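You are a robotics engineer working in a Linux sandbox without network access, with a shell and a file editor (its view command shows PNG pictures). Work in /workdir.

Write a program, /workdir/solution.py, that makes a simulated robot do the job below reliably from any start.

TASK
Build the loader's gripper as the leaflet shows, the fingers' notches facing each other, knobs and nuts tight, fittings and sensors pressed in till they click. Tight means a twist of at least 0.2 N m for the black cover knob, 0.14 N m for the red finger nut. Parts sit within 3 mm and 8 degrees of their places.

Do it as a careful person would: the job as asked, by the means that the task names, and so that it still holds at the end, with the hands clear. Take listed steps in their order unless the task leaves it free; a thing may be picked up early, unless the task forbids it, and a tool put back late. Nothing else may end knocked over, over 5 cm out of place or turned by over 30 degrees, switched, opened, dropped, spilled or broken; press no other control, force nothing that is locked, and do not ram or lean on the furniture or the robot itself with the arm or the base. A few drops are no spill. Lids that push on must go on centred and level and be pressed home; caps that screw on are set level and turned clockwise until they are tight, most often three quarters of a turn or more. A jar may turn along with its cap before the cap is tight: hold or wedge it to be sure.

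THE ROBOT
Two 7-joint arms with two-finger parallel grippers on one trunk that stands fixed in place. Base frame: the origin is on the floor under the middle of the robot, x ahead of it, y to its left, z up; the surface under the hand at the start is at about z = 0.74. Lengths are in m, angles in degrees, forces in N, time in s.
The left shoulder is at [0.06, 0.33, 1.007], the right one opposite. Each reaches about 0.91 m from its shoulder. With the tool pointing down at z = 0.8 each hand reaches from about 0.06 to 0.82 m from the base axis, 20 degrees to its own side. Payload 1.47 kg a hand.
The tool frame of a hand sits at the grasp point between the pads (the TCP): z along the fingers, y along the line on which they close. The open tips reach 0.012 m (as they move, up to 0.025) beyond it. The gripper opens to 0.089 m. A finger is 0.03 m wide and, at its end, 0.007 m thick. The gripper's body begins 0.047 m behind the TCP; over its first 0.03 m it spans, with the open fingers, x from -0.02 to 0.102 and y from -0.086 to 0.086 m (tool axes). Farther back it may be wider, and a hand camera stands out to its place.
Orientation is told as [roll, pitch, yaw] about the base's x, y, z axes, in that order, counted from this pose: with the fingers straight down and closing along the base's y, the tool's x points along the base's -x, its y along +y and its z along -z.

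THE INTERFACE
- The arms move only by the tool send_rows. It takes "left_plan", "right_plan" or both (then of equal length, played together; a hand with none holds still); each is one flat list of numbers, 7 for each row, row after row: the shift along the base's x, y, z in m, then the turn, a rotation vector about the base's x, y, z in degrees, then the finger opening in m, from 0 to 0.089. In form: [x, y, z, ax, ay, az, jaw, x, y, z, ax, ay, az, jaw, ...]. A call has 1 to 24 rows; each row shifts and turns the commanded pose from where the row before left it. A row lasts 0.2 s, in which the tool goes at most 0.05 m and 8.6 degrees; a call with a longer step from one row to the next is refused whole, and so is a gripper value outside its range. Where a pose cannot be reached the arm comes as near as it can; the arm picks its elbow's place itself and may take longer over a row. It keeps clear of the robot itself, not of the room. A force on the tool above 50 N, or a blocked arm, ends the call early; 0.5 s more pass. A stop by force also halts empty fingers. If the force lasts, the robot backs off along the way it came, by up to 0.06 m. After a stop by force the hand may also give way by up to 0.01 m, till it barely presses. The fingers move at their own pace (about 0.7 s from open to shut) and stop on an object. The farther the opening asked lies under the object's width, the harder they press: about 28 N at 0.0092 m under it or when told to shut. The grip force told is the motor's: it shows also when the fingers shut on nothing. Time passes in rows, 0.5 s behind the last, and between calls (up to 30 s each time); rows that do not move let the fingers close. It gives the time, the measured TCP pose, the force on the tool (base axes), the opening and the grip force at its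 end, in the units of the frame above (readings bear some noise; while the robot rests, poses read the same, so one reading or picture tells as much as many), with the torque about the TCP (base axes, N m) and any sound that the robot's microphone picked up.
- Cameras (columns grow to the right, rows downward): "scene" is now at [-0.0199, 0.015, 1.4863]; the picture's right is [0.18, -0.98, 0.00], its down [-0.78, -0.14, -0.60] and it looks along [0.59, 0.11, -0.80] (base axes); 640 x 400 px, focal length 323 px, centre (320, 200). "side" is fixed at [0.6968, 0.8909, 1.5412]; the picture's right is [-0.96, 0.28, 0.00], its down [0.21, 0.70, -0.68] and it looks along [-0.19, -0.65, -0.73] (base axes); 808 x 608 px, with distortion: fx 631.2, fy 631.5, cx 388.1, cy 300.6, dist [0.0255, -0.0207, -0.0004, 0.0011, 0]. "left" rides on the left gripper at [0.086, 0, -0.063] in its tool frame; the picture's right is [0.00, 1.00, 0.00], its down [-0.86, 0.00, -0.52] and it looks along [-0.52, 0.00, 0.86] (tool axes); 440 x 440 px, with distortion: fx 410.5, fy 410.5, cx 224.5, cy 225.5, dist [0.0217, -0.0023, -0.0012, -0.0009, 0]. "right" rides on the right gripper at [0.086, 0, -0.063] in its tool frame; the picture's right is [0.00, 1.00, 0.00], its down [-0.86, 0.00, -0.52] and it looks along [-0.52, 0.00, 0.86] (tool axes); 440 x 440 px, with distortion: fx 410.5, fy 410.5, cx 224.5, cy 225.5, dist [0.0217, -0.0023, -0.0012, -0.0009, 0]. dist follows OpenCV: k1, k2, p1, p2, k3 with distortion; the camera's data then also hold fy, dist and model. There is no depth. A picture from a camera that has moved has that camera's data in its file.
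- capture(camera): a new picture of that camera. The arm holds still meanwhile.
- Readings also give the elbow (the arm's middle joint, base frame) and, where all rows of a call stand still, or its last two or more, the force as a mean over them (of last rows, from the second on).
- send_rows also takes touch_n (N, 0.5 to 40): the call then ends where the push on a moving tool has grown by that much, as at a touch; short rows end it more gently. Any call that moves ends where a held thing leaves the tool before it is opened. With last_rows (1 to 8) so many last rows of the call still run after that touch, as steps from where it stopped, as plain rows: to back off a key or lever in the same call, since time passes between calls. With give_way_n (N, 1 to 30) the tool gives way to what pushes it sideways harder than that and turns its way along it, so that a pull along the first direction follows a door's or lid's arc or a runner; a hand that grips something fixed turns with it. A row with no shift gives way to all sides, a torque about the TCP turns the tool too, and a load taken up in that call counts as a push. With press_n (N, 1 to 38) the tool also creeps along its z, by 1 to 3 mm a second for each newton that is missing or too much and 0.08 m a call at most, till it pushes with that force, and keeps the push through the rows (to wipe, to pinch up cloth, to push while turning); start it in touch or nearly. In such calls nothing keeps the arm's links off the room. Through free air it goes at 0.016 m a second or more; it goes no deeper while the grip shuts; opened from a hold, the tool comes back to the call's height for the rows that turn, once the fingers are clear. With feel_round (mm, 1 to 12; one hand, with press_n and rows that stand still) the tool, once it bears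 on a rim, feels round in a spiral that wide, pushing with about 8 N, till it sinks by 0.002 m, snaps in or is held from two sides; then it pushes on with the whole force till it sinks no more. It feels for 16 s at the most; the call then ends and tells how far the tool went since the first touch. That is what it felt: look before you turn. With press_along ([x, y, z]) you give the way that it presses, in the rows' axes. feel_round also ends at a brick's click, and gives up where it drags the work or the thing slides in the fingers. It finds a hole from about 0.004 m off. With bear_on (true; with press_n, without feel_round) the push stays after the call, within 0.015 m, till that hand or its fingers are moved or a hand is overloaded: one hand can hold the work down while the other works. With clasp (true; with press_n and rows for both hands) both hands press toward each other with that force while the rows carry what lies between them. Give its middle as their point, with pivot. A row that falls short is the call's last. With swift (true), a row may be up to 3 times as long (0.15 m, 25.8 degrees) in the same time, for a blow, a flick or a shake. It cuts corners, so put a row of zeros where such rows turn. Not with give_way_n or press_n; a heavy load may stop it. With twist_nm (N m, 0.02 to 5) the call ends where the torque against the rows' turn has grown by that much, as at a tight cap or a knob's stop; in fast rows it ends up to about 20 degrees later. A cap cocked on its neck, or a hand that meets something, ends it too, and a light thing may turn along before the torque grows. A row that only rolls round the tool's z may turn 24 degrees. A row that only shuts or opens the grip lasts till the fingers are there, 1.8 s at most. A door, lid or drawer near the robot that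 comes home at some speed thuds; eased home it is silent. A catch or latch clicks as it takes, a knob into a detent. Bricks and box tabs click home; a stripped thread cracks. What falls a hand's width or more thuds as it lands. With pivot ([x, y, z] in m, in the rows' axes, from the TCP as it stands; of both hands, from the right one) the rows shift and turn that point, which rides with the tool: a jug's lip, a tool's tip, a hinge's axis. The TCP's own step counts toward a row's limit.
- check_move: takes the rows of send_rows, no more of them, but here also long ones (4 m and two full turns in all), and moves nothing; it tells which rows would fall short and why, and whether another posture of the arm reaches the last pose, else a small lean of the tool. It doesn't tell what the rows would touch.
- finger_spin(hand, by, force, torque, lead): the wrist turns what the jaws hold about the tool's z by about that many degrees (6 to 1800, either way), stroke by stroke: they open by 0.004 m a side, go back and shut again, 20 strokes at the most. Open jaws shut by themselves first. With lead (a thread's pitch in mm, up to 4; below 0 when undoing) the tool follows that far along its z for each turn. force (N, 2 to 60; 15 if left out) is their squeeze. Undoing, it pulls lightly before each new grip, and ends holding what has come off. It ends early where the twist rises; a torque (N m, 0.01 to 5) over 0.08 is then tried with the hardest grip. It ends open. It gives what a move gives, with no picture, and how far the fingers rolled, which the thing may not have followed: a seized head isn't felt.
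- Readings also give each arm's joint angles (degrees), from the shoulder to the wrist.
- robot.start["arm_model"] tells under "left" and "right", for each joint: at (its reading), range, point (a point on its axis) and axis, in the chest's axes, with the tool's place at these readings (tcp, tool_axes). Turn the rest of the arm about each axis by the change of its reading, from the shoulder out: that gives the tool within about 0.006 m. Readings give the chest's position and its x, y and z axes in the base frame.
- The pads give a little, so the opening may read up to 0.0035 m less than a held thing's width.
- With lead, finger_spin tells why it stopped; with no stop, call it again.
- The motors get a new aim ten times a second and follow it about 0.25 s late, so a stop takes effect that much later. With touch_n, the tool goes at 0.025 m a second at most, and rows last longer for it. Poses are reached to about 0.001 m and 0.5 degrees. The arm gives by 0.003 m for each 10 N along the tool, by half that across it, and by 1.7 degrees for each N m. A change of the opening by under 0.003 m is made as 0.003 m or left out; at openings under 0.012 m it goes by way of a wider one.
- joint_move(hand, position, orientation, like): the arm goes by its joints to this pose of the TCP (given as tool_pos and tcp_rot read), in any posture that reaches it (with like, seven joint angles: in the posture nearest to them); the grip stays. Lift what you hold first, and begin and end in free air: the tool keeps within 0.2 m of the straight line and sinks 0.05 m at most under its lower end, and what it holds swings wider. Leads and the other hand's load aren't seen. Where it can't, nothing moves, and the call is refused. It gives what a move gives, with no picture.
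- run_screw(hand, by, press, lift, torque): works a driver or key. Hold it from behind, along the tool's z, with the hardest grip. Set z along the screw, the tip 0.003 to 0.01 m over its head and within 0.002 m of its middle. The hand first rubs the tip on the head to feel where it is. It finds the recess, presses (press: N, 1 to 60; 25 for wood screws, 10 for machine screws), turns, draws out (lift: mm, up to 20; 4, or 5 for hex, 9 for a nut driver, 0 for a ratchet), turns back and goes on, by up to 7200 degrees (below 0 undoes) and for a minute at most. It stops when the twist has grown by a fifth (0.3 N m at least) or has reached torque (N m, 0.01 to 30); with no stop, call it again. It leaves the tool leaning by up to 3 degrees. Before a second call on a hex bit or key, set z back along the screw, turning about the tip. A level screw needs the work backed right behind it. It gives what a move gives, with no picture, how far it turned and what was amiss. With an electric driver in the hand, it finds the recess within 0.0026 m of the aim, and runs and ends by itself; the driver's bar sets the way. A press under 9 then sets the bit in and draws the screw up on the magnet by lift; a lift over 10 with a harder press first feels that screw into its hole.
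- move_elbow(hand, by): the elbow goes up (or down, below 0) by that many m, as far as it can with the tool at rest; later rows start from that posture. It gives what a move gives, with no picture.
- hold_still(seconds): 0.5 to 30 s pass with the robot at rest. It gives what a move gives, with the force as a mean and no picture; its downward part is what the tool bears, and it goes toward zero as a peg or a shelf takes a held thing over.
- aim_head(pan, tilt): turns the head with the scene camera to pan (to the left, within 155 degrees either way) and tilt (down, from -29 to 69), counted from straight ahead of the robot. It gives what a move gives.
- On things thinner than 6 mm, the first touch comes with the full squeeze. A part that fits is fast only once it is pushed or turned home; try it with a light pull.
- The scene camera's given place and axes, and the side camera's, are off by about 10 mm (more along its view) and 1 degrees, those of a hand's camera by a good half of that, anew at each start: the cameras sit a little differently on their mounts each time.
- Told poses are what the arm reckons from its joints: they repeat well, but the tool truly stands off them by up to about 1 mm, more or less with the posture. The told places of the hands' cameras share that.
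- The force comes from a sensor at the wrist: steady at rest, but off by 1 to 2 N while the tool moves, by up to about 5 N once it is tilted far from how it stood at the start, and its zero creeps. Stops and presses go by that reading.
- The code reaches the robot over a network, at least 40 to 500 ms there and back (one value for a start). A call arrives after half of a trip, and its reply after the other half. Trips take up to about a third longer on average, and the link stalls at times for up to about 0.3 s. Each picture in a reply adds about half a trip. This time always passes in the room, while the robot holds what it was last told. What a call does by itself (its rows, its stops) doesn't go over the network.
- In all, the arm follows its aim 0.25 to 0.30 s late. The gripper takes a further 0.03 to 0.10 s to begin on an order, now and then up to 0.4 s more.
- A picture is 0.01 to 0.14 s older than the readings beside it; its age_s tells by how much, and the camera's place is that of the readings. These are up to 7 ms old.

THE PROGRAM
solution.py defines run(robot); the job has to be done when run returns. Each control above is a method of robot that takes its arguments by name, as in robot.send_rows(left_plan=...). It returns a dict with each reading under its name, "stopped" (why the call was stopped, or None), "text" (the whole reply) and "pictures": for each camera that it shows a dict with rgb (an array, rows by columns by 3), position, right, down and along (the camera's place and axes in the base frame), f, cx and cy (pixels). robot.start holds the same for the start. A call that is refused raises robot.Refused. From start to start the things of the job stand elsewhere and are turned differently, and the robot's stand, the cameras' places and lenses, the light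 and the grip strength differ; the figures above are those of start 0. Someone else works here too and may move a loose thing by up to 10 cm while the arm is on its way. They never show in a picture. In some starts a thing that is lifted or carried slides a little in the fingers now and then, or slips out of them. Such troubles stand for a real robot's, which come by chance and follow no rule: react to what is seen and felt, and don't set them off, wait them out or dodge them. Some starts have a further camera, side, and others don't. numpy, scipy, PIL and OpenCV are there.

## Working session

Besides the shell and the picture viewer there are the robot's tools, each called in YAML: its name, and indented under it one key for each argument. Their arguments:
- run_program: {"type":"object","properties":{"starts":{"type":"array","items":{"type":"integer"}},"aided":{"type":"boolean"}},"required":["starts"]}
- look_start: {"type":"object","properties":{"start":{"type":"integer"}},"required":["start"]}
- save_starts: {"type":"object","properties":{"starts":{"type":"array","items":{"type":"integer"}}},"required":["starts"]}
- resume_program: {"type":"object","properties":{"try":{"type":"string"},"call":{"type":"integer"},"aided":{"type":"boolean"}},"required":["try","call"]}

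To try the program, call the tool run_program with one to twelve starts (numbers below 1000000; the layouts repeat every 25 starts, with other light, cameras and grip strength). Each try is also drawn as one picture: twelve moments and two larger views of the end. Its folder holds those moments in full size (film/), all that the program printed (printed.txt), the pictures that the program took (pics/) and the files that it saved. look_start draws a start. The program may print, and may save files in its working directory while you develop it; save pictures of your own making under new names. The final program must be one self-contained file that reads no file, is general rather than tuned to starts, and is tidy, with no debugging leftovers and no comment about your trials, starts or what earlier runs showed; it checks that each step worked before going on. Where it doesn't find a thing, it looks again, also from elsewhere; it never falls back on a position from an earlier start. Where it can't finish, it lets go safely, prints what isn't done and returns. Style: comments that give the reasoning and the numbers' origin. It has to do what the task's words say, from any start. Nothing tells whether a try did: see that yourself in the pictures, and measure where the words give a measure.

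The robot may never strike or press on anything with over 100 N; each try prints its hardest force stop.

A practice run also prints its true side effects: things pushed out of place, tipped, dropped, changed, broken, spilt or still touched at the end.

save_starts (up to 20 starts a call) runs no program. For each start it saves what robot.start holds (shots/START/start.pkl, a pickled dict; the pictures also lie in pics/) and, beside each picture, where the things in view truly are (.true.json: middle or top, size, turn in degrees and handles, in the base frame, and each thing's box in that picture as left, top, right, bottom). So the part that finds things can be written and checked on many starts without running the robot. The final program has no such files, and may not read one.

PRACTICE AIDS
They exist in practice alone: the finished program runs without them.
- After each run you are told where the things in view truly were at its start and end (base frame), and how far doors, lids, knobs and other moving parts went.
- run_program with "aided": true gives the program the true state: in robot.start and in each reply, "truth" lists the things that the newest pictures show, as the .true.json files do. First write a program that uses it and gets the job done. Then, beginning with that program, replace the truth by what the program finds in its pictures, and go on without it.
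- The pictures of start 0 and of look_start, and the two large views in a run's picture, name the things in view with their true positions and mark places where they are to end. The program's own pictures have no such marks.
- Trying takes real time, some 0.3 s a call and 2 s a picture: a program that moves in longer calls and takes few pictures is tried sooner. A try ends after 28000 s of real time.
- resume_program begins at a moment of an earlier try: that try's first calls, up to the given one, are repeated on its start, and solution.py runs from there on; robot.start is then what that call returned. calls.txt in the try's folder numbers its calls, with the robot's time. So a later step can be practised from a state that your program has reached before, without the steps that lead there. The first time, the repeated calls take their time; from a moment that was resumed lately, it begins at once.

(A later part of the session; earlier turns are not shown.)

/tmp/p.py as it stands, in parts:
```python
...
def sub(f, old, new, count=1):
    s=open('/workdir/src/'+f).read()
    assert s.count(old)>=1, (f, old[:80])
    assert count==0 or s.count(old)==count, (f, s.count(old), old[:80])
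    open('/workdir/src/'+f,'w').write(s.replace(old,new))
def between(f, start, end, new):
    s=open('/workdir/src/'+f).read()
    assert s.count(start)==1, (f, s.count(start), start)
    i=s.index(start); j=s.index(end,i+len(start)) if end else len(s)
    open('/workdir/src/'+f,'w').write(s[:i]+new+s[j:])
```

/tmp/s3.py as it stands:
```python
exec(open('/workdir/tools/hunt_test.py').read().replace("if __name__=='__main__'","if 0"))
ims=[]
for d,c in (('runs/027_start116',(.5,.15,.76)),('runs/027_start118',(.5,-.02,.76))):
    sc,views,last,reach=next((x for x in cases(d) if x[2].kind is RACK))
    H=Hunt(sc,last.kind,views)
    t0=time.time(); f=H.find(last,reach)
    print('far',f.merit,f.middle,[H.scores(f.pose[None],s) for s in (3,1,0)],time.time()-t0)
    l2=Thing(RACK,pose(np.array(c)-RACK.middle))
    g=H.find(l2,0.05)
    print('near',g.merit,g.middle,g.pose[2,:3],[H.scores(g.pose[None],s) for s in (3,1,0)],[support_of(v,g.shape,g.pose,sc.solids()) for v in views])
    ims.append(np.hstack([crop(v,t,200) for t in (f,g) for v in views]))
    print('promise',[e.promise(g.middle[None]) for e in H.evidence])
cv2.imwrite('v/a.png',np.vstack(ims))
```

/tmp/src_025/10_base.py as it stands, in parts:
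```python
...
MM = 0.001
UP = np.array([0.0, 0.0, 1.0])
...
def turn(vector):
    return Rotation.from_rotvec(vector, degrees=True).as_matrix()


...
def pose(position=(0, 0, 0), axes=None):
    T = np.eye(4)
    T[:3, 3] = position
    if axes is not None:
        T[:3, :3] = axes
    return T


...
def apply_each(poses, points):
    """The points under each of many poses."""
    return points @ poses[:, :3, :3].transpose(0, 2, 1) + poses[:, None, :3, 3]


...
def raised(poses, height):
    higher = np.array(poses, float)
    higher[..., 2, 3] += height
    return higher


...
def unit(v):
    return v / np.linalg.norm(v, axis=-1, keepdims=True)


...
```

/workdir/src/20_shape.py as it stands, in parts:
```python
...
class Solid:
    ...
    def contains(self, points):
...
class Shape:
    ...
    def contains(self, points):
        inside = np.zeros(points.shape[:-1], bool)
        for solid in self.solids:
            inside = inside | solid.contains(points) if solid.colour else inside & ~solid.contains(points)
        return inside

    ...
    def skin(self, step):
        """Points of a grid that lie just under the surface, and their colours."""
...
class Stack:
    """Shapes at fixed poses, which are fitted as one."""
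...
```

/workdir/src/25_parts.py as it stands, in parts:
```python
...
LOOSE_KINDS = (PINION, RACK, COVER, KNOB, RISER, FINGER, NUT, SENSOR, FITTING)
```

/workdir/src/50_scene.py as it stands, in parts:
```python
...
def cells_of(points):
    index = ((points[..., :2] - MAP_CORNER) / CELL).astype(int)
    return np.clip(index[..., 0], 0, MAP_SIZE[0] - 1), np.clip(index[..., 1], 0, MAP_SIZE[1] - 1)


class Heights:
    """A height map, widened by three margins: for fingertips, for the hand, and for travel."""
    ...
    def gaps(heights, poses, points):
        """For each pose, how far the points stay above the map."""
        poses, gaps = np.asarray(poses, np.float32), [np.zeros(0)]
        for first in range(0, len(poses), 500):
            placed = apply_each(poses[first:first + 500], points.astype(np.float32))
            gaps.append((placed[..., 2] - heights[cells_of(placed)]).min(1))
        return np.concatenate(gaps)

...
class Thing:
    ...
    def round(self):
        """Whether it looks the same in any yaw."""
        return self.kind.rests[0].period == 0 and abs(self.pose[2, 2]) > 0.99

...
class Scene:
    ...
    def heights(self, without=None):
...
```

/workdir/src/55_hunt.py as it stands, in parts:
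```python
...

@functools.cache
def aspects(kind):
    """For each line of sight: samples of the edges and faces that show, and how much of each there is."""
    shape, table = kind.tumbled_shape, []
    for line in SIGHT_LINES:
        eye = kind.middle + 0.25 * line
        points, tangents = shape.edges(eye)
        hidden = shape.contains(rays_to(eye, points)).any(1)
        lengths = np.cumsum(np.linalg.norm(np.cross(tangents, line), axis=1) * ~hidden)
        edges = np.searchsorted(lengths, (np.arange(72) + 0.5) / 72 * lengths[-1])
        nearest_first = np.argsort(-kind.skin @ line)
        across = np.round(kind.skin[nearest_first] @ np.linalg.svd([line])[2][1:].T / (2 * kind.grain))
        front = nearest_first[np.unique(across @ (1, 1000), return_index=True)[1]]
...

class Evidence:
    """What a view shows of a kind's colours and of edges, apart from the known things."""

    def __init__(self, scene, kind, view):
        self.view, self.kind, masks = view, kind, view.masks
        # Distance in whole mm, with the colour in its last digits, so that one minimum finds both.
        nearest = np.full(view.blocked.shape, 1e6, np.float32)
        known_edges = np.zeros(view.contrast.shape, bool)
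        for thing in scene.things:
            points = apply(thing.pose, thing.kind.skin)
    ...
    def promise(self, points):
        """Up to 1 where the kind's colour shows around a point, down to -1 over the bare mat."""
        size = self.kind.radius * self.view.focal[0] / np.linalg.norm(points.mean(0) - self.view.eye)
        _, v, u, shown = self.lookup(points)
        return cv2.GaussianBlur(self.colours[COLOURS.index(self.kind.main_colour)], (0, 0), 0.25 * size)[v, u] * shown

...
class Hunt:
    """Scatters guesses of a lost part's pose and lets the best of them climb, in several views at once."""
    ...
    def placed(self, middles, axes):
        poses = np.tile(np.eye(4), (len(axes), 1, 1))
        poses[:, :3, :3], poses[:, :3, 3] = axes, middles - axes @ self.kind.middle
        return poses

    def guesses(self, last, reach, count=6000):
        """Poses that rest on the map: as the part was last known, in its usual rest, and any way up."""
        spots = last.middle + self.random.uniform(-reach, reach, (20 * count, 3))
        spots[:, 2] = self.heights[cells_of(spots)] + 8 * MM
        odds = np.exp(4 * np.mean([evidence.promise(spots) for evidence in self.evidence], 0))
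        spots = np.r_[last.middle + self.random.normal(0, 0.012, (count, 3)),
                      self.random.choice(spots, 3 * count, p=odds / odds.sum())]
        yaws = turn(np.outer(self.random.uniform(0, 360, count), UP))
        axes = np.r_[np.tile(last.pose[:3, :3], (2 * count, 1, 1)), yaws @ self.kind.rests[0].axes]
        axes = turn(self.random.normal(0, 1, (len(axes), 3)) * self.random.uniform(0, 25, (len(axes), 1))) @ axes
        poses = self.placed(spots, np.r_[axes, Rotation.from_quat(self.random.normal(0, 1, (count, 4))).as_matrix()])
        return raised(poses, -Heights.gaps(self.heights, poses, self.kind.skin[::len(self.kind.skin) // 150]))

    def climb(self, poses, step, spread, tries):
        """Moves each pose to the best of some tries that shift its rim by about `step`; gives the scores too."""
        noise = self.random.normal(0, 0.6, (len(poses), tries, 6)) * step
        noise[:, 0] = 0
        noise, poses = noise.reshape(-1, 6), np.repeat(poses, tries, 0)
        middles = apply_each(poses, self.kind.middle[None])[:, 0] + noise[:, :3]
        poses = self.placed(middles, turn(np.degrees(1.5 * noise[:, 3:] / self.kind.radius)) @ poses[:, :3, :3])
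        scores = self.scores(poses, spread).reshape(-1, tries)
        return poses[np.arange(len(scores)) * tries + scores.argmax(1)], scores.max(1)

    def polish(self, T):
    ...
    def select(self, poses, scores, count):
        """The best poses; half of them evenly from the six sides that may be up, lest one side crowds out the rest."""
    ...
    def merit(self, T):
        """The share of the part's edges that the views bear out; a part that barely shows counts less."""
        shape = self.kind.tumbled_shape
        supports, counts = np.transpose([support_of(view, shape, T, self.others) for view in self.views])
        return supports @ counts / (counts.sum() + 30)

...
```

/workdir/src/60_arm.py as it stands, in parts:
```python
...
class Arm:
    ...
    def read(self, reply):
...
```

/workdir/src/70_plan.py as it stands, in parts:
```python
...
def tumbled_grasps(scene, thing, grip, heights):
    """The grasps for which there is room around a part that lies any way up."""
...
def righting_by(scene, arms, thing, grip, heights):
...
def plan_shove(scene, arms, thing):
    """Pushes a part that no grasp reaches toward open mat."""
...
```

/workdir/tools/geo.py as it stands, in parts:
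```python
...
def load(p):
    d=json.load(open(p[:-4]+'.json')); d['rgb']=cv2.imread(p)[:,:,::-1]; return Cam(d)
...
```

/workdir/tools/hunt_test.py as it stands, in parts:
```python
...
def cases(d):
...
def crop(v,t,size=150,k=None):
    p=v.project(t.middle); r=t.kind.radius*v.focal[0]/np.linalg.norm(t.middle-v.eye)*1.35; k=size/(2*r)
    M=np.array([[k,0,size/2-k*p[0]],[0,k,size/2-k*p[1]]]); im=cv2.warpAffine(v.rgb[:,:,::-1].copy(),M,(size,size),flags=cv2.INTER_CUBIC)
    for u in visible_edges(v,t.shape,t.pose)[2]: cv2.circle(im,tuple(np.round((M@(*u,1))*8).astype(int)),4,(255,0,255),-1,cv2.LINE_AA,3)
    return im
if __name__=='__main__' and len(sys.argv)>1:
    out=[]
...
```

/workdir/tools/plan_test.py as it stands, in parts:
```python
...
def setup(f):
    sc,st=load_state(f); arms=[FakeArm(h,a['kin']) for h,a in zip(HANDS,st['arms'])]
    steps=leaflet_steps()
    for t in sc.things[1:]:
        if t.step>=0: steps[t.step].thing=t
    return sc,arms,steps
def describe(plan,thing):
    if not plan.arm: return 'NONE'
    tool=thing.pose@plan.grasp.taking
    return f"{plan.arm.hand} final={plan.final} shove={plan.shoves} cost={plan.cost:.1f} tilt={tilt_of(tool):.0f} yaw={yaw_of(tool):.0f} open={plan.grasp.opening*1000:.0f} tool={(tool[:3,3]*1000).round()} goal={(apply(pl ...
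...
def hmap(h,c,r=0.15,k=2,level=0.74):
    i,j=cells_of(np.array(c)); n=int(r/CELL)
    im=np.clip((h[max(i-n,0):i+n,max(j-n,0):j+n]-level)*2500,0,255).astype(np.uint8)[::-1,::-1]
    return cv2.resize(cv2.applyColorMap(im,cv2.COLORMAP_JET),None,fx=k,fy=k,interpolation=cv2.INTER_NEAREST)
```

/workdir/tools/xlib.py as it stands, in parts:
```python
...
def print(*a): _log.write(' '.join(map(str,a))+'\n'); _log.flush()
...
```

```bash
cd /workdir && cat src/10_base.py src/05_dev.py; cat src/60_arm.py
```

```text
import functools
import itertools

import cv2
import numpy as np
from scipy import ndimage, optimize
from scipy.spatial.transform import Rotation

MM = 0.001
UP = np.array([0.0, 0.0, 1.0])
DOWN_TOOL = np.diag([-1.0, 1.0, -1.0])  # tool axes at roll = pitch = yaw = 0
HANDS = ("left", "right")


class Trouble(Exception):
    """A step did not work out; the caller looks again and retries."""


# --------------------------------------------------------------------------
# Poses: 4 x 4 matrices, metres; angles in degrees
# --------------------------------------------------------------------------

def turn(vector):
    return Rotation.from_rotvec(vector, degrees=True).as_matrix()


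def turn_vector(matrix):
    return Rotation.from_matrix(matrix).as_rotvec(degrees=True)


def pose(position=(0, 0, 0), axes=None):
    T = np.eye(4)
    T[:3, 3] = position
    if axes is not None:
        T[:3, :3] = axes
    return T


def flat_pose(x, y, z, yaw=0.0):
    return pose((x, y, z), turn((0, 0, yaw)))


def inverse(T):
    return np.linalg.inv(T)  # with the transpose, rounding errors would grow at each update of a pose


def apply(T, points):
    return np.asarray(points, float) @ T[:3, :3].T + T[:3, 3]


def apply_each(poses, points):
    """The points under each of many poses."""
    return points @ poses[:, :3, :3].transpose(0, 2, 1) + poses[:, None, :3, 3]


def shifted(T, shift):
    return pose(T[:3, 3] + shift, T[:3, :3])


def raised(poses, height):
    higher = np.array(poses, float)
    higher[..., 2, 3] += height
    return higher


def nudged(T, six):
    """T shifted (mm) and turned (degrees) along its own axes."""
    return T @ pose(np.asarray(six[:3]) * MM, turn(six[3:]))


def yaw_of(T):
    return np.degrees(np.arctan2(T[1, 0], T[0, 0]))


def wrap(angle, period=360.0):
    return (angle + period / 2) % period - period / 2


def unit(v):
    return v / np.linalg.norm(v, axis=-1, keepdims=True)


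def apart(A, B):
    """Distance and angle between two poses."""
    return (np.linalg.norm(A[:3, 3] - B[:3, 3]),
            np.linalg.norm(turn_vector(A[:3, :3] @ B[:3, :3].T)))


def tool_axes(yaw, pitch=0.0, roll=0.0):
    """Pitch above 0 raises the camera's side of the hand."""
    return Rotation.from_euler("xyz", (roll, pitch, yaw), degrees=True).as_matrix() @ DOWN_TOOL


def tilt_of(tools):
    """How far tool poses lean from pointing straight down."""
    return np.degrees(np.arccos(np.clip(-tools[..., 2, 2], -1, 1)))
import numpy as np, pickle, time, os  #DEV
_LOG = []  #DEV
def log(*a):  #DEV
    if not _LOG: _LOG.append(open('log.txt', 'a') if not os.path.exists('/workdir/src') or os.getcwd() != '/workdir' else __import__('sys').stdout)  #DEV
    with np.printoptions(precision=4, suppress=True, linewidth=250): _LOG[0].write(' '.join(f'{v:.4g}' if isinstance(v, float) else str(v) for v in a) + '\n'); _LOG[0].flush()  #DEV
def log_reply(arm, n, options):  #DEV
    r = arm.reply; known = ('left_', 'right_', 'chest', 'head', 't:', 'left joints', 'right joints')  #DEV
    extra = [l[:110] for l in r['text'].split('\n') if not l.startswith(known)]  #DEV
    log(f"    #{getattr(arm.robot, '_n', 0)} t={r['t']} {arm.hand[0]} {n} {options if len(options) else ''}", (arm.tool[:3, 3] * 1000).round(1), r[arm.hand + '_tcp_rot'], 'e', ((arm.tool - arm.aim)[:3, 3] * 1000).round(1), 'F', arm.force, 'Mz', arm.moment[2], 'w', arm.width, arm.joints.round().astype(int), *extra)  #DEV
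def log_view(arm, view):  #DEV
    view.number = getattr(arm.robot, '_n', 0); log(f"    #{view.number} pic {arm.hand}")  #DEV
    with open('views.pkl', 'ab') as f: pickle.dump(dict(n=view.number, hand=arm.hand, tool=arm.tool, width=arm.width, mount=arm.mount, told=view.told), f)  #DEV
def log_fit(view, kind, T):  #DEV
    with open('fits.pkl', 'ab') as f: pickle.dump((view.number, kind.name, T), f)  #DEV
def log_hunt(scene, views, lost, reach):  #DEV
    with open('hunts.pkl', 'ab') as f: pickle.dump(dict(kind=lost.kind.name, last=lost.pose, reach=reach, views=[(v.number, v.pose) for v in views], things=[(t.kind.name, t.pose, t.fixed) for t in scene.things]), f)  #DEV
DEV = dict(state=None, stop=None, skip=())  #DEV
def dev_save(job, step):  #DEV
    call = DEV.get('offset', 0) + getattr(job.robot, '_n', 1) - 1; log(f"STEP {job.steps.index(step)} {step.name} at #{getattr(job.robot, '_n', 0)} call {call} real {time.time() - _T0:.0f}")  #DEV
    sc = job.scene; st = dict(call=call, arms=[dict(pairs=a.pairs, offset=a.offset, mount=a.mount, aim=a.aim, jaw=a.jaw, tool=a.tool, joints=a.joints, kin=vars(a.kinematics)) for a in job.arms], relief=np.round(sc.relief * 1000).astype(np.int16),  #DEV
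        things=[(t.kind.name, t.pose, t.merit, t.fixed, [s.thing for s in job.steps].index(t) if t in [s.thing for s in job.steps] else -1) for t in sc.things])  #DEV
    open(f"state{job.steps.index(step)}.z", 'wb').write(__import__('zlib').compress(pickle.dumps(st)))  #DEV
    return DEV['stop'] == job.steps.index(step)  #DEV
def dev_restore(job):  #DEV
    if not DEV['state']: return False  #DEV
    st = pickle.loads(__import__('zlib').decompress(DEV['state'])); kinds = {k.name: k for k in globals().values() if isinstance(k, Kind)}  #DEV
    DEV['offset'] = st.get('call', 303)  #DEV
    for a, d in zip(job.arms, st['arms']): a.mount, a.aim, a.jaw = d['mount'], d['aim'], d['jaw']; vars(a.kinematics).update(d['kin']); a.offset = d.get('offset', a.offset); a.pairs = d.get('pairs', [])  #DEV
    sc = job.scene = Scene(st['things'][0][1]); sc.relief = st['relief'] / 1000  #DEV
    for name, T, merit, fixed, i in st['things'][1:]:  #DEV
        t = Thing(kinds[name], T, merit); t.fixed = fixed; sc.things.append(t)  #DEV
        if i >= 0: job.steps[i].thing = t; job.steps[i].alike = inverse(job.steps[i].place(sc)) @ T if not job.steps[i].parent and t.kind is not RACK else np.eye(4)  #DEV
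    return True  #DEV
_T0 = time.time()  #DEV


# --------------------------------------------------------------------------
# The arms
# --------------------------------------------------------------------------

class Kinematics:
    """The arm model of robot.start, to tell beforehand which poses an arm reaches."""

    def __init__(self, start, hand):
        model = start["arm_model"][hand]
        chest = pose(start["chest position"], np.array(start["chest axes"]).T)
        self.at = np.radians(model["at"])
        self.limits = np.radians(model["range"]).T
        self.points = apply(chest, model["point"])
        self.axes = unit(np.array(model["axis"]) @ chest[:3, :3].T)
        self.tool = chest @ pose(model["tcp"], np.array(model["tool_axes"]).T)
        self.shoulder = self.points[0]
        self.sense = np.sign(self.axes[0, 2])  # the left arm counts its rolling joints the other way

    def forward(self, joints):
        """Tool poses, joint axes and points on them, for rows of joint angles (radians)."""
        T = np.tile(np.eye(4), (len(joints), 1, 1))
        axes, points = [], []
        for axis, point, angle in zip(self.axes, self.points, (joints - self.at).T):
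            axes.append(T[:, :3, :3] @ axis)
            points.append(T[:, :3, :3] @ point + T[:, :3, 3])
            link = np.tile(np.eye(4), (len(joints), 1, 1))
            link[:, :3, :3] = Rotation.from_rotvec(np.outer(angle, axis)).as_matrix()
            link[:, :3, 3] = point - link[:, :3, :3] @ point
            T = T @ link
        return T @ self.tool, np.stack(axes, 1), np.stack(points, 1)

    def probes(self, joints):
        """Where the TCP and the camera are, for rows of joint angles (degrees)."""
        return apply_each(self.forward(np.radians(joints))[0], np.array([(0, 0, 0), CAMERA[:3, 3]]))

    def bulge(self, joints):
        """How far the hand leaves the straight way as the joints go evenly from each posture to the next."""
        ends = self.probes(joints)
        return np.linalg.norm(self.probes((joints[1:] + joints[:-1]) / 2) - (ends[1:] + ends[:-1]) / 2, axis=2).max()

    def elbow_up(self, targets):
        """Rough postures (radians) for tool poses, with the arm in an upright plane."""
        reach = targets[:, :3, 3] - self.shoulder
        bearing = np.arctan2(reach[:, 1], reach[:, 0])
        heading = np.arctan2(-targets[:, 0, 1], targets[:, 1, 1])  # where the hand camera's side faces
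        joints = np.tile([0.0, 0.4, 0.0, 1.8, 0.0, 0.6, 0.0], (len(targets), 1))
        joints[:, 0] = self.sense * bearing
        joints[:, 6] = -self.sense * wrap(heading + np.pi - bearing, 2 * np.pi)
        return joints

    def solve(self, targets, spare=7, near=None):
        """Postures (degrees) for tool poses, elbow up or `near` the given ones, and how far each falls short.

        Each joint keeps `spare` degrees more from its ends, so that corrections remain possible.
        """
        targets = np.array(targets)
        low, high = self.limits + np.radians(3 + spare) * np.array([[1], [-1]])
        low[3] = np.radians(28 + spare)  # at 23 the elbow is straight
        high[0] = np.radians(83 - spare)  # past 85 the upper arm meets the trunk
        joints = np.clip(self.elbow_up(targets) if near is None else np.radians(near), low, high)
        for step in range(45):
            tools, axes, points = self.forward(joints)
            twist = Rotation.from_matrix(targets[:, :3, :3] @ tools[:, :3, :3].transpose(0, 2, 1)).as_rotvec()
            miss = np.c_[targets[:, :3, 3] - tools[:, :3, 3], 0.25 * twist]
            J = np.concatenate([np.cross(axes, tools[:, None, :3, 3] - points), 0.25 * axes], 2)
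            pull = -0.2 * (step < 32 and near is None) * joints * (0, 0, 1, 0, 0.5, 0, 0)
            free = np.ones_like(joints, bool)
            for _ in range(2):  # the second pass leaves out joints that run into their ends
                A = J * free[..., None]
                wish = pull * free
                lack = miss - (A * wish[..., None]).sum(1)
                gram = A.transpose(0, 2, 1) @ A + 2e-4 * np.eye(6)
                change = wish + (A @ np.linalg.solve(gram, lack[..., None]))[..., 0]
                free &= ~((joints <= low) & (change < 0) | (joints >= high) & (change > 0))
            change *= np.minimum(1, 0.35 / (np.abs(change).max(1, keepdims=True) + 1e-9))
            joints = np.clip(joints + change, low, high)
        return np.degrees(joints), np.linalg.norm(miss, axis=1)

    def strain(self, targets, headroom=0.0, spare=7):
        """A cost for each tool pose: 0 in mid-range, growing toward the joints' ends, and
        infinite if the pose, or that `headroom` higher, is out of reach."""
        if not len(targets):
            return np.zeros(0)
        joints, short = self.solve(targets, spare)
        reached = short < MM
        if headroom and reached.any():
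            reached[reached] = self.solve(raised(targets, headroom)[reached], spare)[1] < MM
        inward, _, upper_roll, elbow, fore_roll, wrist, roll = joints.T
        excess = [(np.abs(roll) - 130) / 35, (50 - elbow) / 15, (np.abs(fore_roll) - 80) / 50, (inward - 55) / 15,
                  (np.abs(upper_roll) - 30) / 30, (np.abs(wrist) - 100) / 30]
        return np.where(reached, np.maximum(excess, 0).sum(0) + np.abs(roll) / 600, np.inf)


ROW_SHIFT, ROW_TURN, CALL_ROWS = 0.048, 8.4, 24  # just under the limits of send_rows
WIDE_OPEN = 0.089


class Arm:
    def __init__(self, robot, hand):
        self.robot, self.hand = robot, hand
        self.side = 1 if hand == "left" else -1
        self.kinematics = Kinematics(robot.start, hand)
        self.mount = np.eye(4)
        self.offset = np.zeros(3)  # of the tool's readings against the camera's told places, about 0.5 mm
        self.pairs = []  # for each picture, the tool's pose as read and the camera's as told
        self.clicked = False
        self.read(robot.start)
        self.aim = self.tool  # the commanded pose, from which the next row counts
        self.jaw = min(self.width, WIDE_OPEN)
        self.load = None  # the Load that the hand holds

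    def read(self, reply):
        roll, pitch, yaw = reply[f"{self.hand}_tcp_rot"]
        self.tool = pose(reply[f"{self.hand}_tool_pos"] + self.offset, tool_axes(yaw, pitch, roll))
        self.joints = np.array(reply[f"{self.hand}_joint angles"])
        self.force = np.array(reply[f"{self.hand}_contact_force"])
        self.moment = np.array(reply[f"{self.hand}_moment"])
        self.width = reply[f"{self.hand}_gripper_width"]
        self.reply = reply
        self.clicked |= any(line.startswith("heard") and ("snap" in line or "click" in line)
                            for line in reply["text"].splitlines())

    @property
    def gripping(self):
        """Whether something keeps the fingers wider than they are told."""
        return self.width > self.jaw + 2.5 * MM

    def arrive(self, reply, aim):
        """Takes in the reply to a move toward `aim`; True if a stop ended it early."""
        self.read(reply)
        self.aim = aim  #DEV
        log_reply(self, *self.note)  #DEV
        self.aim = self.tool if reply["stopped"] else aim
        if self.load and not self.gripping:
            raise Trouble(f"the {self.load.kind.name} slipped out of the fingers")
        return bool(reply["stopped"])

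    def play(self, poses, jaw=None, **options):
        """Sends one row for each pose; True if a stop ended them early."""
        self.jaw = self.jaw if jaw is None else float(np.clip(jaw, 0, WIDE_OPEN))
        for first in range(0, len(poses), CALL_ROWS):
            plan, last = [], self.aim
            for T in poses[first:first + CALL_ROWS]:
                plan += [*(T[:3, 3] - last[:3, 3]), *turn_vector(T[:3, :3] @ last[:3, :3].T), self.jaw]
                last = T
            self.note = (len(plan) // 7, options)  #DEV
            if self.arrive(self.robot.send_rows(**{f"{self.hand}_plan": [float(v) for v in plan]}, **options), last):
                return True
        return False

    def line(self, start, end, shift=ROW_SHIFT, angle=ROW_TURN):
        """Poses in even steps along the straight way from start to end."""
        distance, rotation = apart(start, end)
        n = int(max(1, np.ceil(distance / shift), np.ceil(rotation / angle)))
        vector = turn_vector(end[:3, :3] @ start[:3, :3].T)
        return [pose(start[:3, 3] + (end[:3, 3] - start[:3, 3]) * k / n, turn(vector * k / n) @ start[:3, :3])
                for k in range(1, n + 1)]

    def move(self, target, shift=ROW_SHIFT, **options):
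        return self.play(self.line(self.aim, target, shift), **options)

    def rise(self, height, **options):
        return self.move(shifted(self.aim, height * UP), 0.015, **options)

    def set_jaw(self, opening):
        self.play([self.aim], opening)

    def corrected(self, target):
        """Friction leaves the tool up to 1 mm off its aim; this is the aim that makes up for it."""
        return shifted(target, (self.aim - self.tool)[:3, 3] * (1, 1, 0))

    def expect(self, target):
        if self.reply["stopped"]:
            raise Trouble(f"the {self.hand} arm was stopped: {self.reply['stopped']}")
        if apart(self.tool, target)[0] > 6 * MM:
            raise Trouble(f"the {self.hand} arm fell short")

    def follow(self, path, jaw=None, shift=ROW_SHIFT):
        """Follows a path through free air in as few rows as their limits allow."""
        fine, last = [], self.aim
        for T in path:
            fine += self.line(last, T, shift / 4, ROW_TURN / 4)
            last = T
        rows = [self.aim]
        for T, following in zip(fine, fine[1:]):
            distance, angle = apart(rows[-1], following)
            if distance > shift or angle > ROW_TURN:
                rows.append(T)
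        self.play(rows[1:] + [last], jaw)
        self.expect(last)

    def move_by_joints(self, target, like):
        """False if the robot refuses the move."""
        angles = Rotation.from_matrix(target[:3, :3] @ DOWN_TOOL).as_euler("xyz", degrees=True)
        try:
            reply = self.robot.joint_move(hand=self.hand, position=(target[:3, 3] - self.offset).tolist(),
                                          orientation=angles.tolist(), like=like.tolist())
        except self.robot.Refused:  #FINAL
        except self.robot.Refused as e:  #DEV
            log("joint_move refused", self.hand, target[:3, 3], angles, like, e)  #DEV
            return False
        self.note = ("joints", like.round())  #DEV
        self.arrive(reply, target)
        self.expect(target)
        return True

    def follow_postures(self, path, postures):
        """Follows a path by the joints, in legs that stay within 5 mm of it. In rows the arm picks
        its own posture, and may flip its wrist or its elbow on the way."""
        wanted, start = self.kinematics.probes(postures), 0
        while start < len(path) - 1:
            for end in range(len(path) - 1, start, -1):
                straight = self.kinematics.probes(np.linspace(postures[start], postures[end], 4 * (end - start) + 1))
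                misses = np.linalg.norm(wanted[start:end + 1, None] - straight, axis=3).max(2).min(1)
                if misses.max() < 5 * MM:
                    break
            if not self.move_by_joints(path[end], postures[end]):
                self.follow(path[start + 1:end + 1], shift=0.03)
            start = end

    def steady(self, told):
        """Takes the tool's pose from the camera's told one, which scatters less than the readings.

        Where the camera sits on the hand is known only to some mm; least squares over all pictures tell it.
        """
        self.pairs.append((shifted(self.tool, -self.offset), told))
        tools, cameras = np.transpose(self.pairs, (1, 0, 2, 3))
        # A last row asks for no offset, which decides the matter while the hand has hardly turned.
        rows = [np.c_[axes, np.eye(3)] for axes in [*tools[:, :3, :3], np.zeros((3, 3))]]
        gaps = np.r_[(cameras - tools)[:, :3, 3].ravel(), 0, 0, 0]
        place, self.offset = np.split(np.linalg.lstsq(np.concatenate(rows), gaps, rcond=None)[0], 2)
        axes = Rotation.from_matrix(tools[:, :3, :3].transpose(0, 2, 1) @ cameras[:, :3, :3]).mean().as_matrix()
        self.tool = told @ inverse(pose(place, axes))
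        if len(self.pairs) % 20 == 9: log("    camera", self.hand, (place - CAMERA[:3, 3]) * 1000, turn_vector(axes @ CAMERA[:3, :3].T), self.offset * 1000)  #DEV

    def look(self):
        picture = self.robot.capture(camera=self.hand)["pictures"][self.hand]
        self.steady(told_pose(picture))
        view = View(picture, self.mount, self.tool, self.width)  #DEV
        log_view(self, view)  #DEV
        return view  #DEV
        return View(picture, self.mount, self.tool, self.width)  #FINAL
```

```bash
cd /workdir && cp -r src src_027_backup && cat > /tmp/e1.py <<'E'
exec(open('/workdir/tools/p.py').read())
sub('10_base.py',"from scipy import ndimage, optimize\n","from scipy import ndimage, optimize, spatial\n",1)
sub('55_hunt.py','''class Evidence:
''','''@functools.cache
def resting_axes(kind):
    """The ways in which a part can lie on a level surface: on each face of its hull that its weight bears on."""
    planes = spatial.ConvexHull(kind.skin - kind.skin.mean(0)).equations
    feet = -planes[:, 3:] * planes[:, :3]  # of the perpendiculars from its centre
    stable = (feet @ planes[:, :3].T + planes[:, 3] < 0.1 * MM).all(1)
    return np.array([Rotation.align_vectors([-UP], [unit(down)])[0].as_matrix()
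                     for down in np.unique(planes[stable, :3].round(2), axis=0)])


class Evidence:
''',1)
between('55_hunt.py','''        """Poses that rest on the map: as the part was last known''','''    def climb(self''','''        """Poses that rest on the map: as the part was last known, in its usual rest, in any rest, and any way up."""
        spots = last.middle + self.random.uniform(-reach, reach, (20 * count, 3))
        spots[:, 2] = self.heights[cells_of(spots)] + 8 * MM
        odds = np.exp(4 * np.mean([evidence.promise(spots) for evidence in self.evidence], 0))
        spots = np.r_[last.middle + self.random.normal(0, 0.012, (count, 3)),
                      self.random.choice(spots, 5 * count, p=odds / odds.sum())]
        rests = np.r_[np.tile(self.kind.rests[0].axes, (count, 1, 1)),
                      self.random.choice(resting_axes(self.kind), 2 * count)]
        axes = np.r_[np.tile(last.pose[:3, :3], (2 * count, 1, 1)),
                     turn(np.outer(self.random.uniform(0, 360, len(rests)), UP)) @ rests]
        leans = self.random.uniform(0, 25, (len(axes), 1)) * (np.arange(len(axes)) < 3 * count)[:, None]
        axes = turn(self.random.normal(0, 1, (len(axes), 3)) * leans) @ axes
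        poses = self.placed(spots, np.r_[axes, Rotation.from_quat(self.random.normal(0, 1, (count, 4))).as_matrix()])
        return raised(poses, -Heights.gaps(self.heights, poses, self.kind.skin[::len(self.kind.skin) // 150]))

''')
E
cat tools/p.py; python3 /tmp/e1.py && sed -n 108,135p src/55_hunt.py && cat > /tmp/s4.py <<'E'
exec(open('/workdir/tools/dev.py').read())
for k in LOOSE_KINDS:
    a=resting_axes(k); print(k.name,len(a), a[:,2] if len(a)<9 else '')
E
python3 /tmp/s4.py; python3 /tmp/s3.py
```

```text
import re
def sub(f, old, new, count=1):
    s=open('/workdir/src/'+f).read()
    assert s.count(old)>=1, (f, old[:80])
    assert count==0 or s.count(old)==count, (f, s.count(old), old[:80])
    open('/workdir/src/'+f,'w').write(s.replace(old,new))
def between(f, start, end, new):
    s=open('/workdir/src/'+f).read()
    assert s.count(start)==1, (f, s.count(start), start)
    i=s.index(start); j=s.index(end,i+len(start)) if end else len(s)
    open('/workdir/src/'+f,'w').write(s[:i]+new+s[j:])
        self.evidence = [Evidence(scene, kind, view) for view in views]
        self.random = np.random.default_rng(0)

    def scores(self, poses, spread):
        batches = np.split(poses, range(2000, len(poses), 2000))  # to bound the memory
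        return np.concatenate([np.mean([each.scores(batch, spread) for each in self.evidence], 0) for batch in batches])

    def placed(self, middles, axes):
        poses = np.tile(np.eye(4), (len(axes), 1, 1))
        poses[:, :3, :3], poses[:, :3, 3] = axes, middles - axes @ self.kind.middle
        return poses

    def guesses(self, last, reach, count=6000):
        """Poses that rest on the map: as the part was last known, in its usual rest, in any rest, and any way up."""
        spots = last.middle + self.random.uniform(-reach, reach, (20 * count, 3))
        spots[:, 2] = self.heights[cells_of(spots)] + 8 * MM
        odds = np.exp(4 * np.mean([evidence.promise(spots) for evidence in self.evidence], 0))
        spots = np.r_[last.middle + self.random.normal(0, 0.012, (count, 3)),
                      self.random.choice(spots, 5 * count, p=odds / odds.sum())]
        rests = np.r_[np.tile(self.kind.rests[0].axes, (count, 1, 1)),
                      self.random.choice(resting_axes(self.kind), 2 * count)]
        axes = np.r_[np.tile(last.pose[:3, :3], (2 * count, 1, 1)),
                     turn(np.outer(self.random.uniform(0, 360, len(rests)), UP)) @ rests]
        leans = self.random.uniform(0, 25, (len(axes), 1)) * (np.arange(len(axes)) < 3 * count)[:, None]
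        axes = turn(self.random.normal(0, 1, (len(axes), 3)) * leans) @ axes
        poses = self.placed(spots, np.r_[axes, Rotation.from_quat(self.random.normal(0, 1, (count, 4))).as_matrix()])
        return raised(poses, -Heights.gaps(self.heights, poses, self.kind.skin[::len(self.kind.skin) // 150]))

pinion 34 
rack 5 [[ 0.451  0.    -0.892]
 [ 0.389  0.799 -0.459]
 [ 0.     0.     1.   ]
 [-0.    -0.908 -0.419]
 [-0.98   0.    -0.2  ]]
cover 6 [[ 1.  0.  0.]
 [ 0.  1.  0.]
 [ 0.  0.  1.]
 [-0.  0. -1.]
 [-0. -1.  0.]
 [-1.  0.  0.]]
knob 18 
riser 6 [[ 1.  0.  0.]
 [ 0.  1.  0.]
 [ 0.  0.  1.]
 [-0.  0. -1.]
 [-0. -1.  0.]
 [-1.  0.  0.]]
notched finger 6 [[ 1.  0.  0.]
 [ 0.  1.  0.]
 [ 0.  0.  1.]
 [-0.  0. -1.]
 [-0. -1.  0.]
 [-1.  0.  0.]]
nut 76 
sensor 26 
fitting 19 
far 0.8091330492794646 [0.621 0.116 0.803] [array([0.372]), array([-0.035]), array([-0.158])] 6.293564796447754
near 0.49737012549397014 [0.488 0.159 0.742] [ 0.379  0.796 -0.473] [array([0.617]), array([0.515]), array([0.469])] [(np.float64(0.45420576819438135), 504), (np.float64(0.5221368843992533), 522), (np.float64(0.5554329413747868), 409)]
promise [array([-0.233], dtype=float32), array([0.102], dtype=float32), array([-0.033], dtype=float32)]
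far 0.5715311456340156 [ 0.496 -0.022  0.742] [array([1.095]), array([0.985]), array([0.917])] 7.314974784851074
near 0.5716062896652615 [ 0.496 -0.022  0.742] [ 0.384  0.8   -0.461] [array([1.096]), array([0.985]), array([0.916])] [(np.float64(0.4795694115233888), 475), (np.float64(0.6123182504450193), 405), (np.float64(0.6594822534108962), 505)]
promise [array([-0.216], dtype=float32), array([-0.21], dtype=float32), array([-0.61], dtype=float32)]
```

```bash
cd /workdir && cat > /tmp/h2.py <<'E'
exec(open('/workdir/tools/hunt_test.py').read().replace("if __name__=='__main__'","if 0"))
def cands(self,last,reach):
    poses = self.guesses(last, reach)
    scores = self.scores(poses, 3)
    for count, step in zip((600, 360, 240, 144, 96, 48, 24), (6, 5, 4, 3, 2, 1.5, 1)):
        poses = self.select(poses, scores, count)
        for _ in range(3):
            poses, scores = self.climb(poses, step * MM, 3 if step > 2 else 1, 10 + 600 // count)
    poses = np.array([self.polish(T) for T in self.select(poses, scores, 24)])
    merits = np.array([self.merit(T) for T in poses])
    sunk=Stack(self.others).contains(apply_each(poses,self.kind.skin[::7])).mean(1)
    return poses,merits,self.scores(poses,0),sunk
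out=[]
for d in sys.argv[2:]:
    for sc,views,last,reach in cases(d):
        H=Hunt(sc,last.kind,views); P,M,S,U=cands(H,last,reach)
        ims={}
        for w in (0.2,0.4):
            i=int(np.argmax(M+w*S-(U>0.3)))
            ims[i]=np.hstack([crop(v,Thing(last.kind,P[i],tumbled=True)) for v in views])
        out.append(dict(d=d,n=views[0].number,kind=last.kind.name,reach=reach,P=P,M=M,S=S,U=U,ims=ims))
        pickle.dump(out,open(sys.argv[1],'wb'))
E
export OMP_NUM_THREADS=1 OPENBLAS_NUM_THREADS=1
(python3 /tmp/h2.py /tmp/ha.pkl runs/027_start11{6,8,9,1,3,4,5} runs/025_start{100,104,108,82,98,99} runs/021_start{78,82,90,98} runs/020_start{50,54} > /tmp/ha.log 2>&1 &)
(python3 /tmp/h2.py /tmp/hb.pkl runs/027_start110 runs/020_start{51,65,71,73,74} > /tmp/hb.log 2>&1 &)
sleep 240; cat /tmp/ha.log /tmp/hb.log; python3 - <<'E'
import pickle,numpy as np
np.set_printoptions(precision=2,suppress=True,linewidth=200)
for c in pickle.load(open('/tmp/ha.pkl','rb')):
    o=np.argsort(-(c['M']+.3*c['S']))
    if c['reach']>0.1 or c['n']<140: print(c['d'][-3:],c['n'],c['kind'],c['reach'],'\n M',c['M'][o][:14],'\n S',c['S'][o][:14],'\n U',c['U'][o][:14])
E
```

```text
116 118 rack 0.14 
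 M [0.81 0.5  0.5  0.59 0.36 0.46 0.32 0.32 0.29 0.25 0.25 0.23 0.2  0.18] 
 S [-0.16  0.48  0.47 -0.06  0.24 -0.18  0.16  0.05  0.05  0.17  0.09  0.12  0.18  0.22] 
 U [0.76 0.   0.   0.35 0.   0.35 0.   0.   0.   0.   0.   0.   0.   0.  ]
116 134 rack 0.025 
 M [0.81 0.8  0.8  0.8  0.8  0.8  0.8  0.8  0.8  0.8  0.61 0.63 0.49 0.52] 
 S [-0.2  -0.2  -0.2  -0.2  -0.2  -0.2  -0.2  -0.2  -0.2  -0.2  -0.05 -0.18 -0.07 -0.19] 
 U [0.75 0.78 0.78 0.77 0.78 0.78 0.78 0.78 0.78 0.78 0.82 0.69 0.7  0.56]
118 66 pinion 0.14 
 M [0.81 0.81 0.81 0.81 0.81 0.81 0.81 0.81 0.81 0.81 0.81 0.81 0.58 0.59] 
 S [1.05 1.05 1.05 1.04 1.03 1.03 1.03 1.03 1.03 1.03 1.01 0.99 0.69 0.57] 
 U [0. 0. 0. 0. 0. 0. 0. 0. 0. 0. 0. 0. 0. 0.]
118 82 pinion 0.025 
 M [0.67 0.67 0.67 0.67 0.67 0.67 0.67 0.67 0.67 0.67 0.67 0.67 0.49 0.49] 
 S [1.26 1.24 1.24 1.23 1.21 1.21 1.2  1.2  1.2  1.2  1.2  1.19 0.78 0.77] 
 U [0. 0. 0. 0. 0. 0. 0. 0. 0. 0. 0. 0. 0. 0.]
118 176 rack 0.14 
 M [0.57 0.29 0.29 0.26 0.36 0.26 0.25 0.25 0.26 0.3  0.28 0.24 0.21 0.22] 
 S [ 0.92  0.34  0.24  0.27 -0.09  0.23  0.25  0.25  0.17 -0.02  0.02  0.16  0.18  0.16] 
 U [0.   0.   0.   0.   0.29 0.   0.   0.   0.   0.   0.   0.   0.   0.  ]
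118 231 rack 0.14 
 M [0.7  0.34 0.29 0.26 0.24 0.21 0.2  0.21 0.18 0.16 0.15 0.14 0.14 0.11] 
 S [ 0.02  0.05 -0.01  0.09  0.08  0.07  0.06  0.03  0.06  0.04  0.07  0.07 -0.04  0.05] 
 U [0. 0. 0. 0. 0. 0. 0. 0. 0. 0. 0. 0. 0. 0.]
118 287 rack 0.14 
 M [0.24 0.24 0.2  0.22 0.21 0.2  0.21 0.18 0.19 0.17 0.15 0.15 0.13 0.15] 
 S [ 0.09  0.04  0.1   0.02  0.01  0.06 -0.02  0.05  0.02  0.07  0.04  0.04  0.07 -0.05] 
 U [0. 0. 0. 0. 0. 0. 0. 0. 0. 0. 0. 0. 0. 0.]
118 346 rack 0.14 
 M [0.38 0.37 0.36 0.37 0.35 0.35 0.35 0.35 0.35 0.33 0.32 0.32 0.31 0.3 ] 
 S [ 0.02  0.    0.   -0.04 -0.    0.01  0.01 -0.02 -0.06  0.    0.01  0.   -0.    0.  ] 
 U [0.   0.   0.   0.11 0.   0.   0.   0.02 0.15 0.1  0.   0.   0.   0.  ]
118 402 rack 0.14 
 M [0.54 0.5  0.46 0.45 0.41 0.39 0.39 0.36 0.35 0.35 0.34 0.31 0.31 0.29] 
 S [ 0.04  0.13  0.01  0.01  0.04  0.05  0.05  0.04  0.05  0.    0.    0.    0.   -0.  ] 
 U [0.   0.07 0.06 0.   0.05 0.   0.   0.   0.   0.   0.   0.   0.   0.  ]
118 424 rack 0.14 
 M [0.42 0.41 0.36 0.36 0.37 0.33 0.34 0.34 0.32 0.3  0.3  0.31 0.31 0.32] 
 S [0.21 0.2  0.22 0.22 0.17 0.23 0.21 0.2  0.24 0.26 0.26 0.21 0.21 0.13] 
 U [0. 0. 0. 0. 0. 0. 0. 0. 0. 0. 0. 0. 0. 0.]
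118 476 rack 0.14 
 M [0.35 0.33 0.32 0.3  0.29 0.27 0.27 0.26 0.26 0.24 0.23 0.23 0.22 0.23] 
 S [ 0.01  0.    0.    0.    0.    0.    0.    0.   -0.    0.    0.02  0.    0.04 -0.01] 
 U [0. 0. 0. 0. 0. 0. 0. 0. 0. 0. 0. 0. 0. 0.]
118 581 rack 0.14 
 M [0.61 0.49 0.47 0.48 0.46 0.47 0.44 0.42 0.44 0.43 0.38 0.41 0.41 0.34] 
 S [ 0.03  0.02  0.08  0.03  0.08 -0.03  0.04  0.08 -0.03 -0.    0.12 -0.02 -0.04  0.18] 
 U [0.66 0.09 0.07 0.   0.09 0.   0.   0.15 0.   0.02 0.54 0.05 0.31 0.  ]
119 64 pinion 0.14 
 M [0.63 0.63 0.63 0.63 0.62 0.62 0.62 0.63 0.62 0.63 0.62 0.61 0.46 0.47] 
 S [1.05 1.04 1.02 0.99 1.01 1.   1.01 0.97 1.   0.99 0.97 0.9  0.62 0.59] 
 U [0. 0. 0. 0. 0. 0. 0. 0. 0. 0. 0. 0. 0. 0.]
119 75 pinion 0.025 
 M [0.63 0.62 0.62 0.62 0.62 0.62 0.62 0.57 0.57 0.56 0.54 0.57 0.54 0.54] 
 S [1.19 1.2  1.17 1.17 1.16 1.16 1.16 1.1  1.02 1.03 1.03 0.9  0.97 0.98] 
 U [0. 0. 0. 0. 0. 0. 0. 0. 0. 0. 0. 0. 0. 0.]
119 105 pinion 0.025 
 M [0.65 0.66 0.65 0.66 0.65 0.66 0.66 0.66 0.66 0.65 0.65 0.66 0.52 0.52] 
 S [1.19 1.18 1.18 1.16 1.17 1.15 1.14 1.14 1.13 1.13 1.12 1.07 0.74 0.68] 
 U [0. 0. 0. 0. 0. 0. 0. 0. 0. 0. 0. 0. 0. 0.]
119 239 cover 0.14 
 M [0.81 0.81 0.81 0.81 0.8  0.81 0.81 0.81 0.81 0.81 0.81 0.81 0.32 0.32] 
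 S [2.4  2.39 2.39 2.39 2.39 2.3  2.3  2.3  2.3  2.29 2.29 2.28 0.8  0.77] 
 U [0. 0. 0. 0. 0. 0. 0. 0. 0. 0. 0. 0. 0. 0.]
119 470 riser 0.14 
 M [0.74 0.74 0.74 0.74 0.74 0.74 0.74 0.74 0.74 0.74 0.74 0.74 0.49 0.49] 
 S [1.   1.   0.99 0.98 0.98 0.98 0.99 0.99 0.98 0.98 0.98 0.98 0.43 0.43] 
 U [0.   0.   0.   0.   0.   0.   0.   0.   0.   0.   0.   0.   0.04 0.04]
119 586 riser 0.14 
 M [0.81 0.81 0.81 0.81 0.81 0.81 0.81 0.81 0.81 0.81 0.81 0.81 0.81 0.52] 
 S [1.69 1.69 1.69 1.69 1.69 1.69 1.69 1.69 1.69 1.69 1.68 1.64 1.63 0.92] 
 U [0. 0. 0. 0. 0. 0. 0. 0. 0. 0. 0. 0. 0. 0.]
119 805 nut 0.14 
 M [0.66 0.67 0.67 0.66 0.67 0.67 0.66 0.66 0.66 0.66 0.67 0.67 0.67 0.66] 
 S [1.09 1.08 1.08 1.07 1.06 1.05 1.06 1.05 1.07 1.05 1.04 1.03 1.03 1.03] 
 U [0. 0. 0. 0. 0. 0. 0. 0. 0. 0. 0. 0. 0. 0.]
```

```bash
cd /workdir && cat > /tmp/s5.py <<'E'
exec(open('/workdir/tools/hunt_test.py').read().replace("if __name__=='__main__'","if 0"))
C=pickle.load(open('/tmp/ha.pkl','rb'))
ims=[]
for d,n in (('runs/027_start116',118),('runs/027_start118',176),('runs/027_start119',805)):
    _,arms,steps=setup(d+'/state0.z')
    sc,views,last,reach=next(x for x in cases(d) if x[1][0].number==n)
    c=next(c for c in C if c['d']==d and c['n']==n); i=np.argmax(c['M']+.6*c['S'])
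    f=Thing(last.kind,c['P'][i],tumbled=True); sc.things.append(f); sc.lost=f
    h=sc.heights(without=f)
    for g in (f.kind.grip,*f.kind.spare_grips):
        gs=tumbled_grasps(sc,f,g,h); p=righting_by(sc,arms,f,g,h)
        print(d[-3:],g.width,len(gs),describe(p,f))
    print('shove',describe(plan_shove(sc,arms,f),f), f.middle, f.pose[:3,2], sc.body.pose[:3,3])
    ims.append(hmap(sc.heights().exact,f.middle,0.1,3))
    pickle.dump((f.pose,),open('/tmp/f%s.pkl'%d[-3:],'wb'))
cv2.imwrite('v/a.png',np.hstack(ims))
E
python3 /tmp/s5.py
```

```text
Shell command timed out.
Tool interaction exceeded 880.0 seconds.
```

```bash

```

```text
(no output)
```

```bash
free -m; ps aux --sort=-%mem | head -6 | cut -c1-200; cat /tmp/ha.log /tmp/hb.log; ls -la /tmp/h?.pkl
```

```text
               total        used        free      shared  buff/cache   available
Mem:            3984         275        3797          13          72        3709
Swap:              0           0           0
USER       PID %CPU %MEM    VSZ   RSS TTY      STAT START   TIME COMMAND
root         1  0.4  0.3  67424 13088 ?        S<Ll 12:39   2:37 /process_api --firecracker-init --addr 0.0.0.0:2024 --max-ws-buffer-size 32768 --block-local-connections --log-vsock-port 5002 --contro
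agent     9463  0.0  0.1   5392  4280 ?        Ss   21:26   0:00 bash /dev/fd/3
agent     9478  0.0  0.1   7112  4240 ?        R    21:26   0:00 ps aux --sort=-%mem
agent     9480  0.0  0.0   7696  3388 ?        S    21:26   0:00 cut -c1-200
-rw-r--r-- 1 agent agent 9536936 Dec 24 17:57 /tmp/h0.pkl
-rw-r--r-- 1 agent agent 7710708 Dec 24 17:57 /tmp/h1.pkl
-rw-r--r-- 1 agent agent 8004137 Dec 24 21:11 /tmp/ha.pkl
-rw-r--r-- 1 agent agent 7388665 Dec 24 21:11 /tmp/hb.pkl
```

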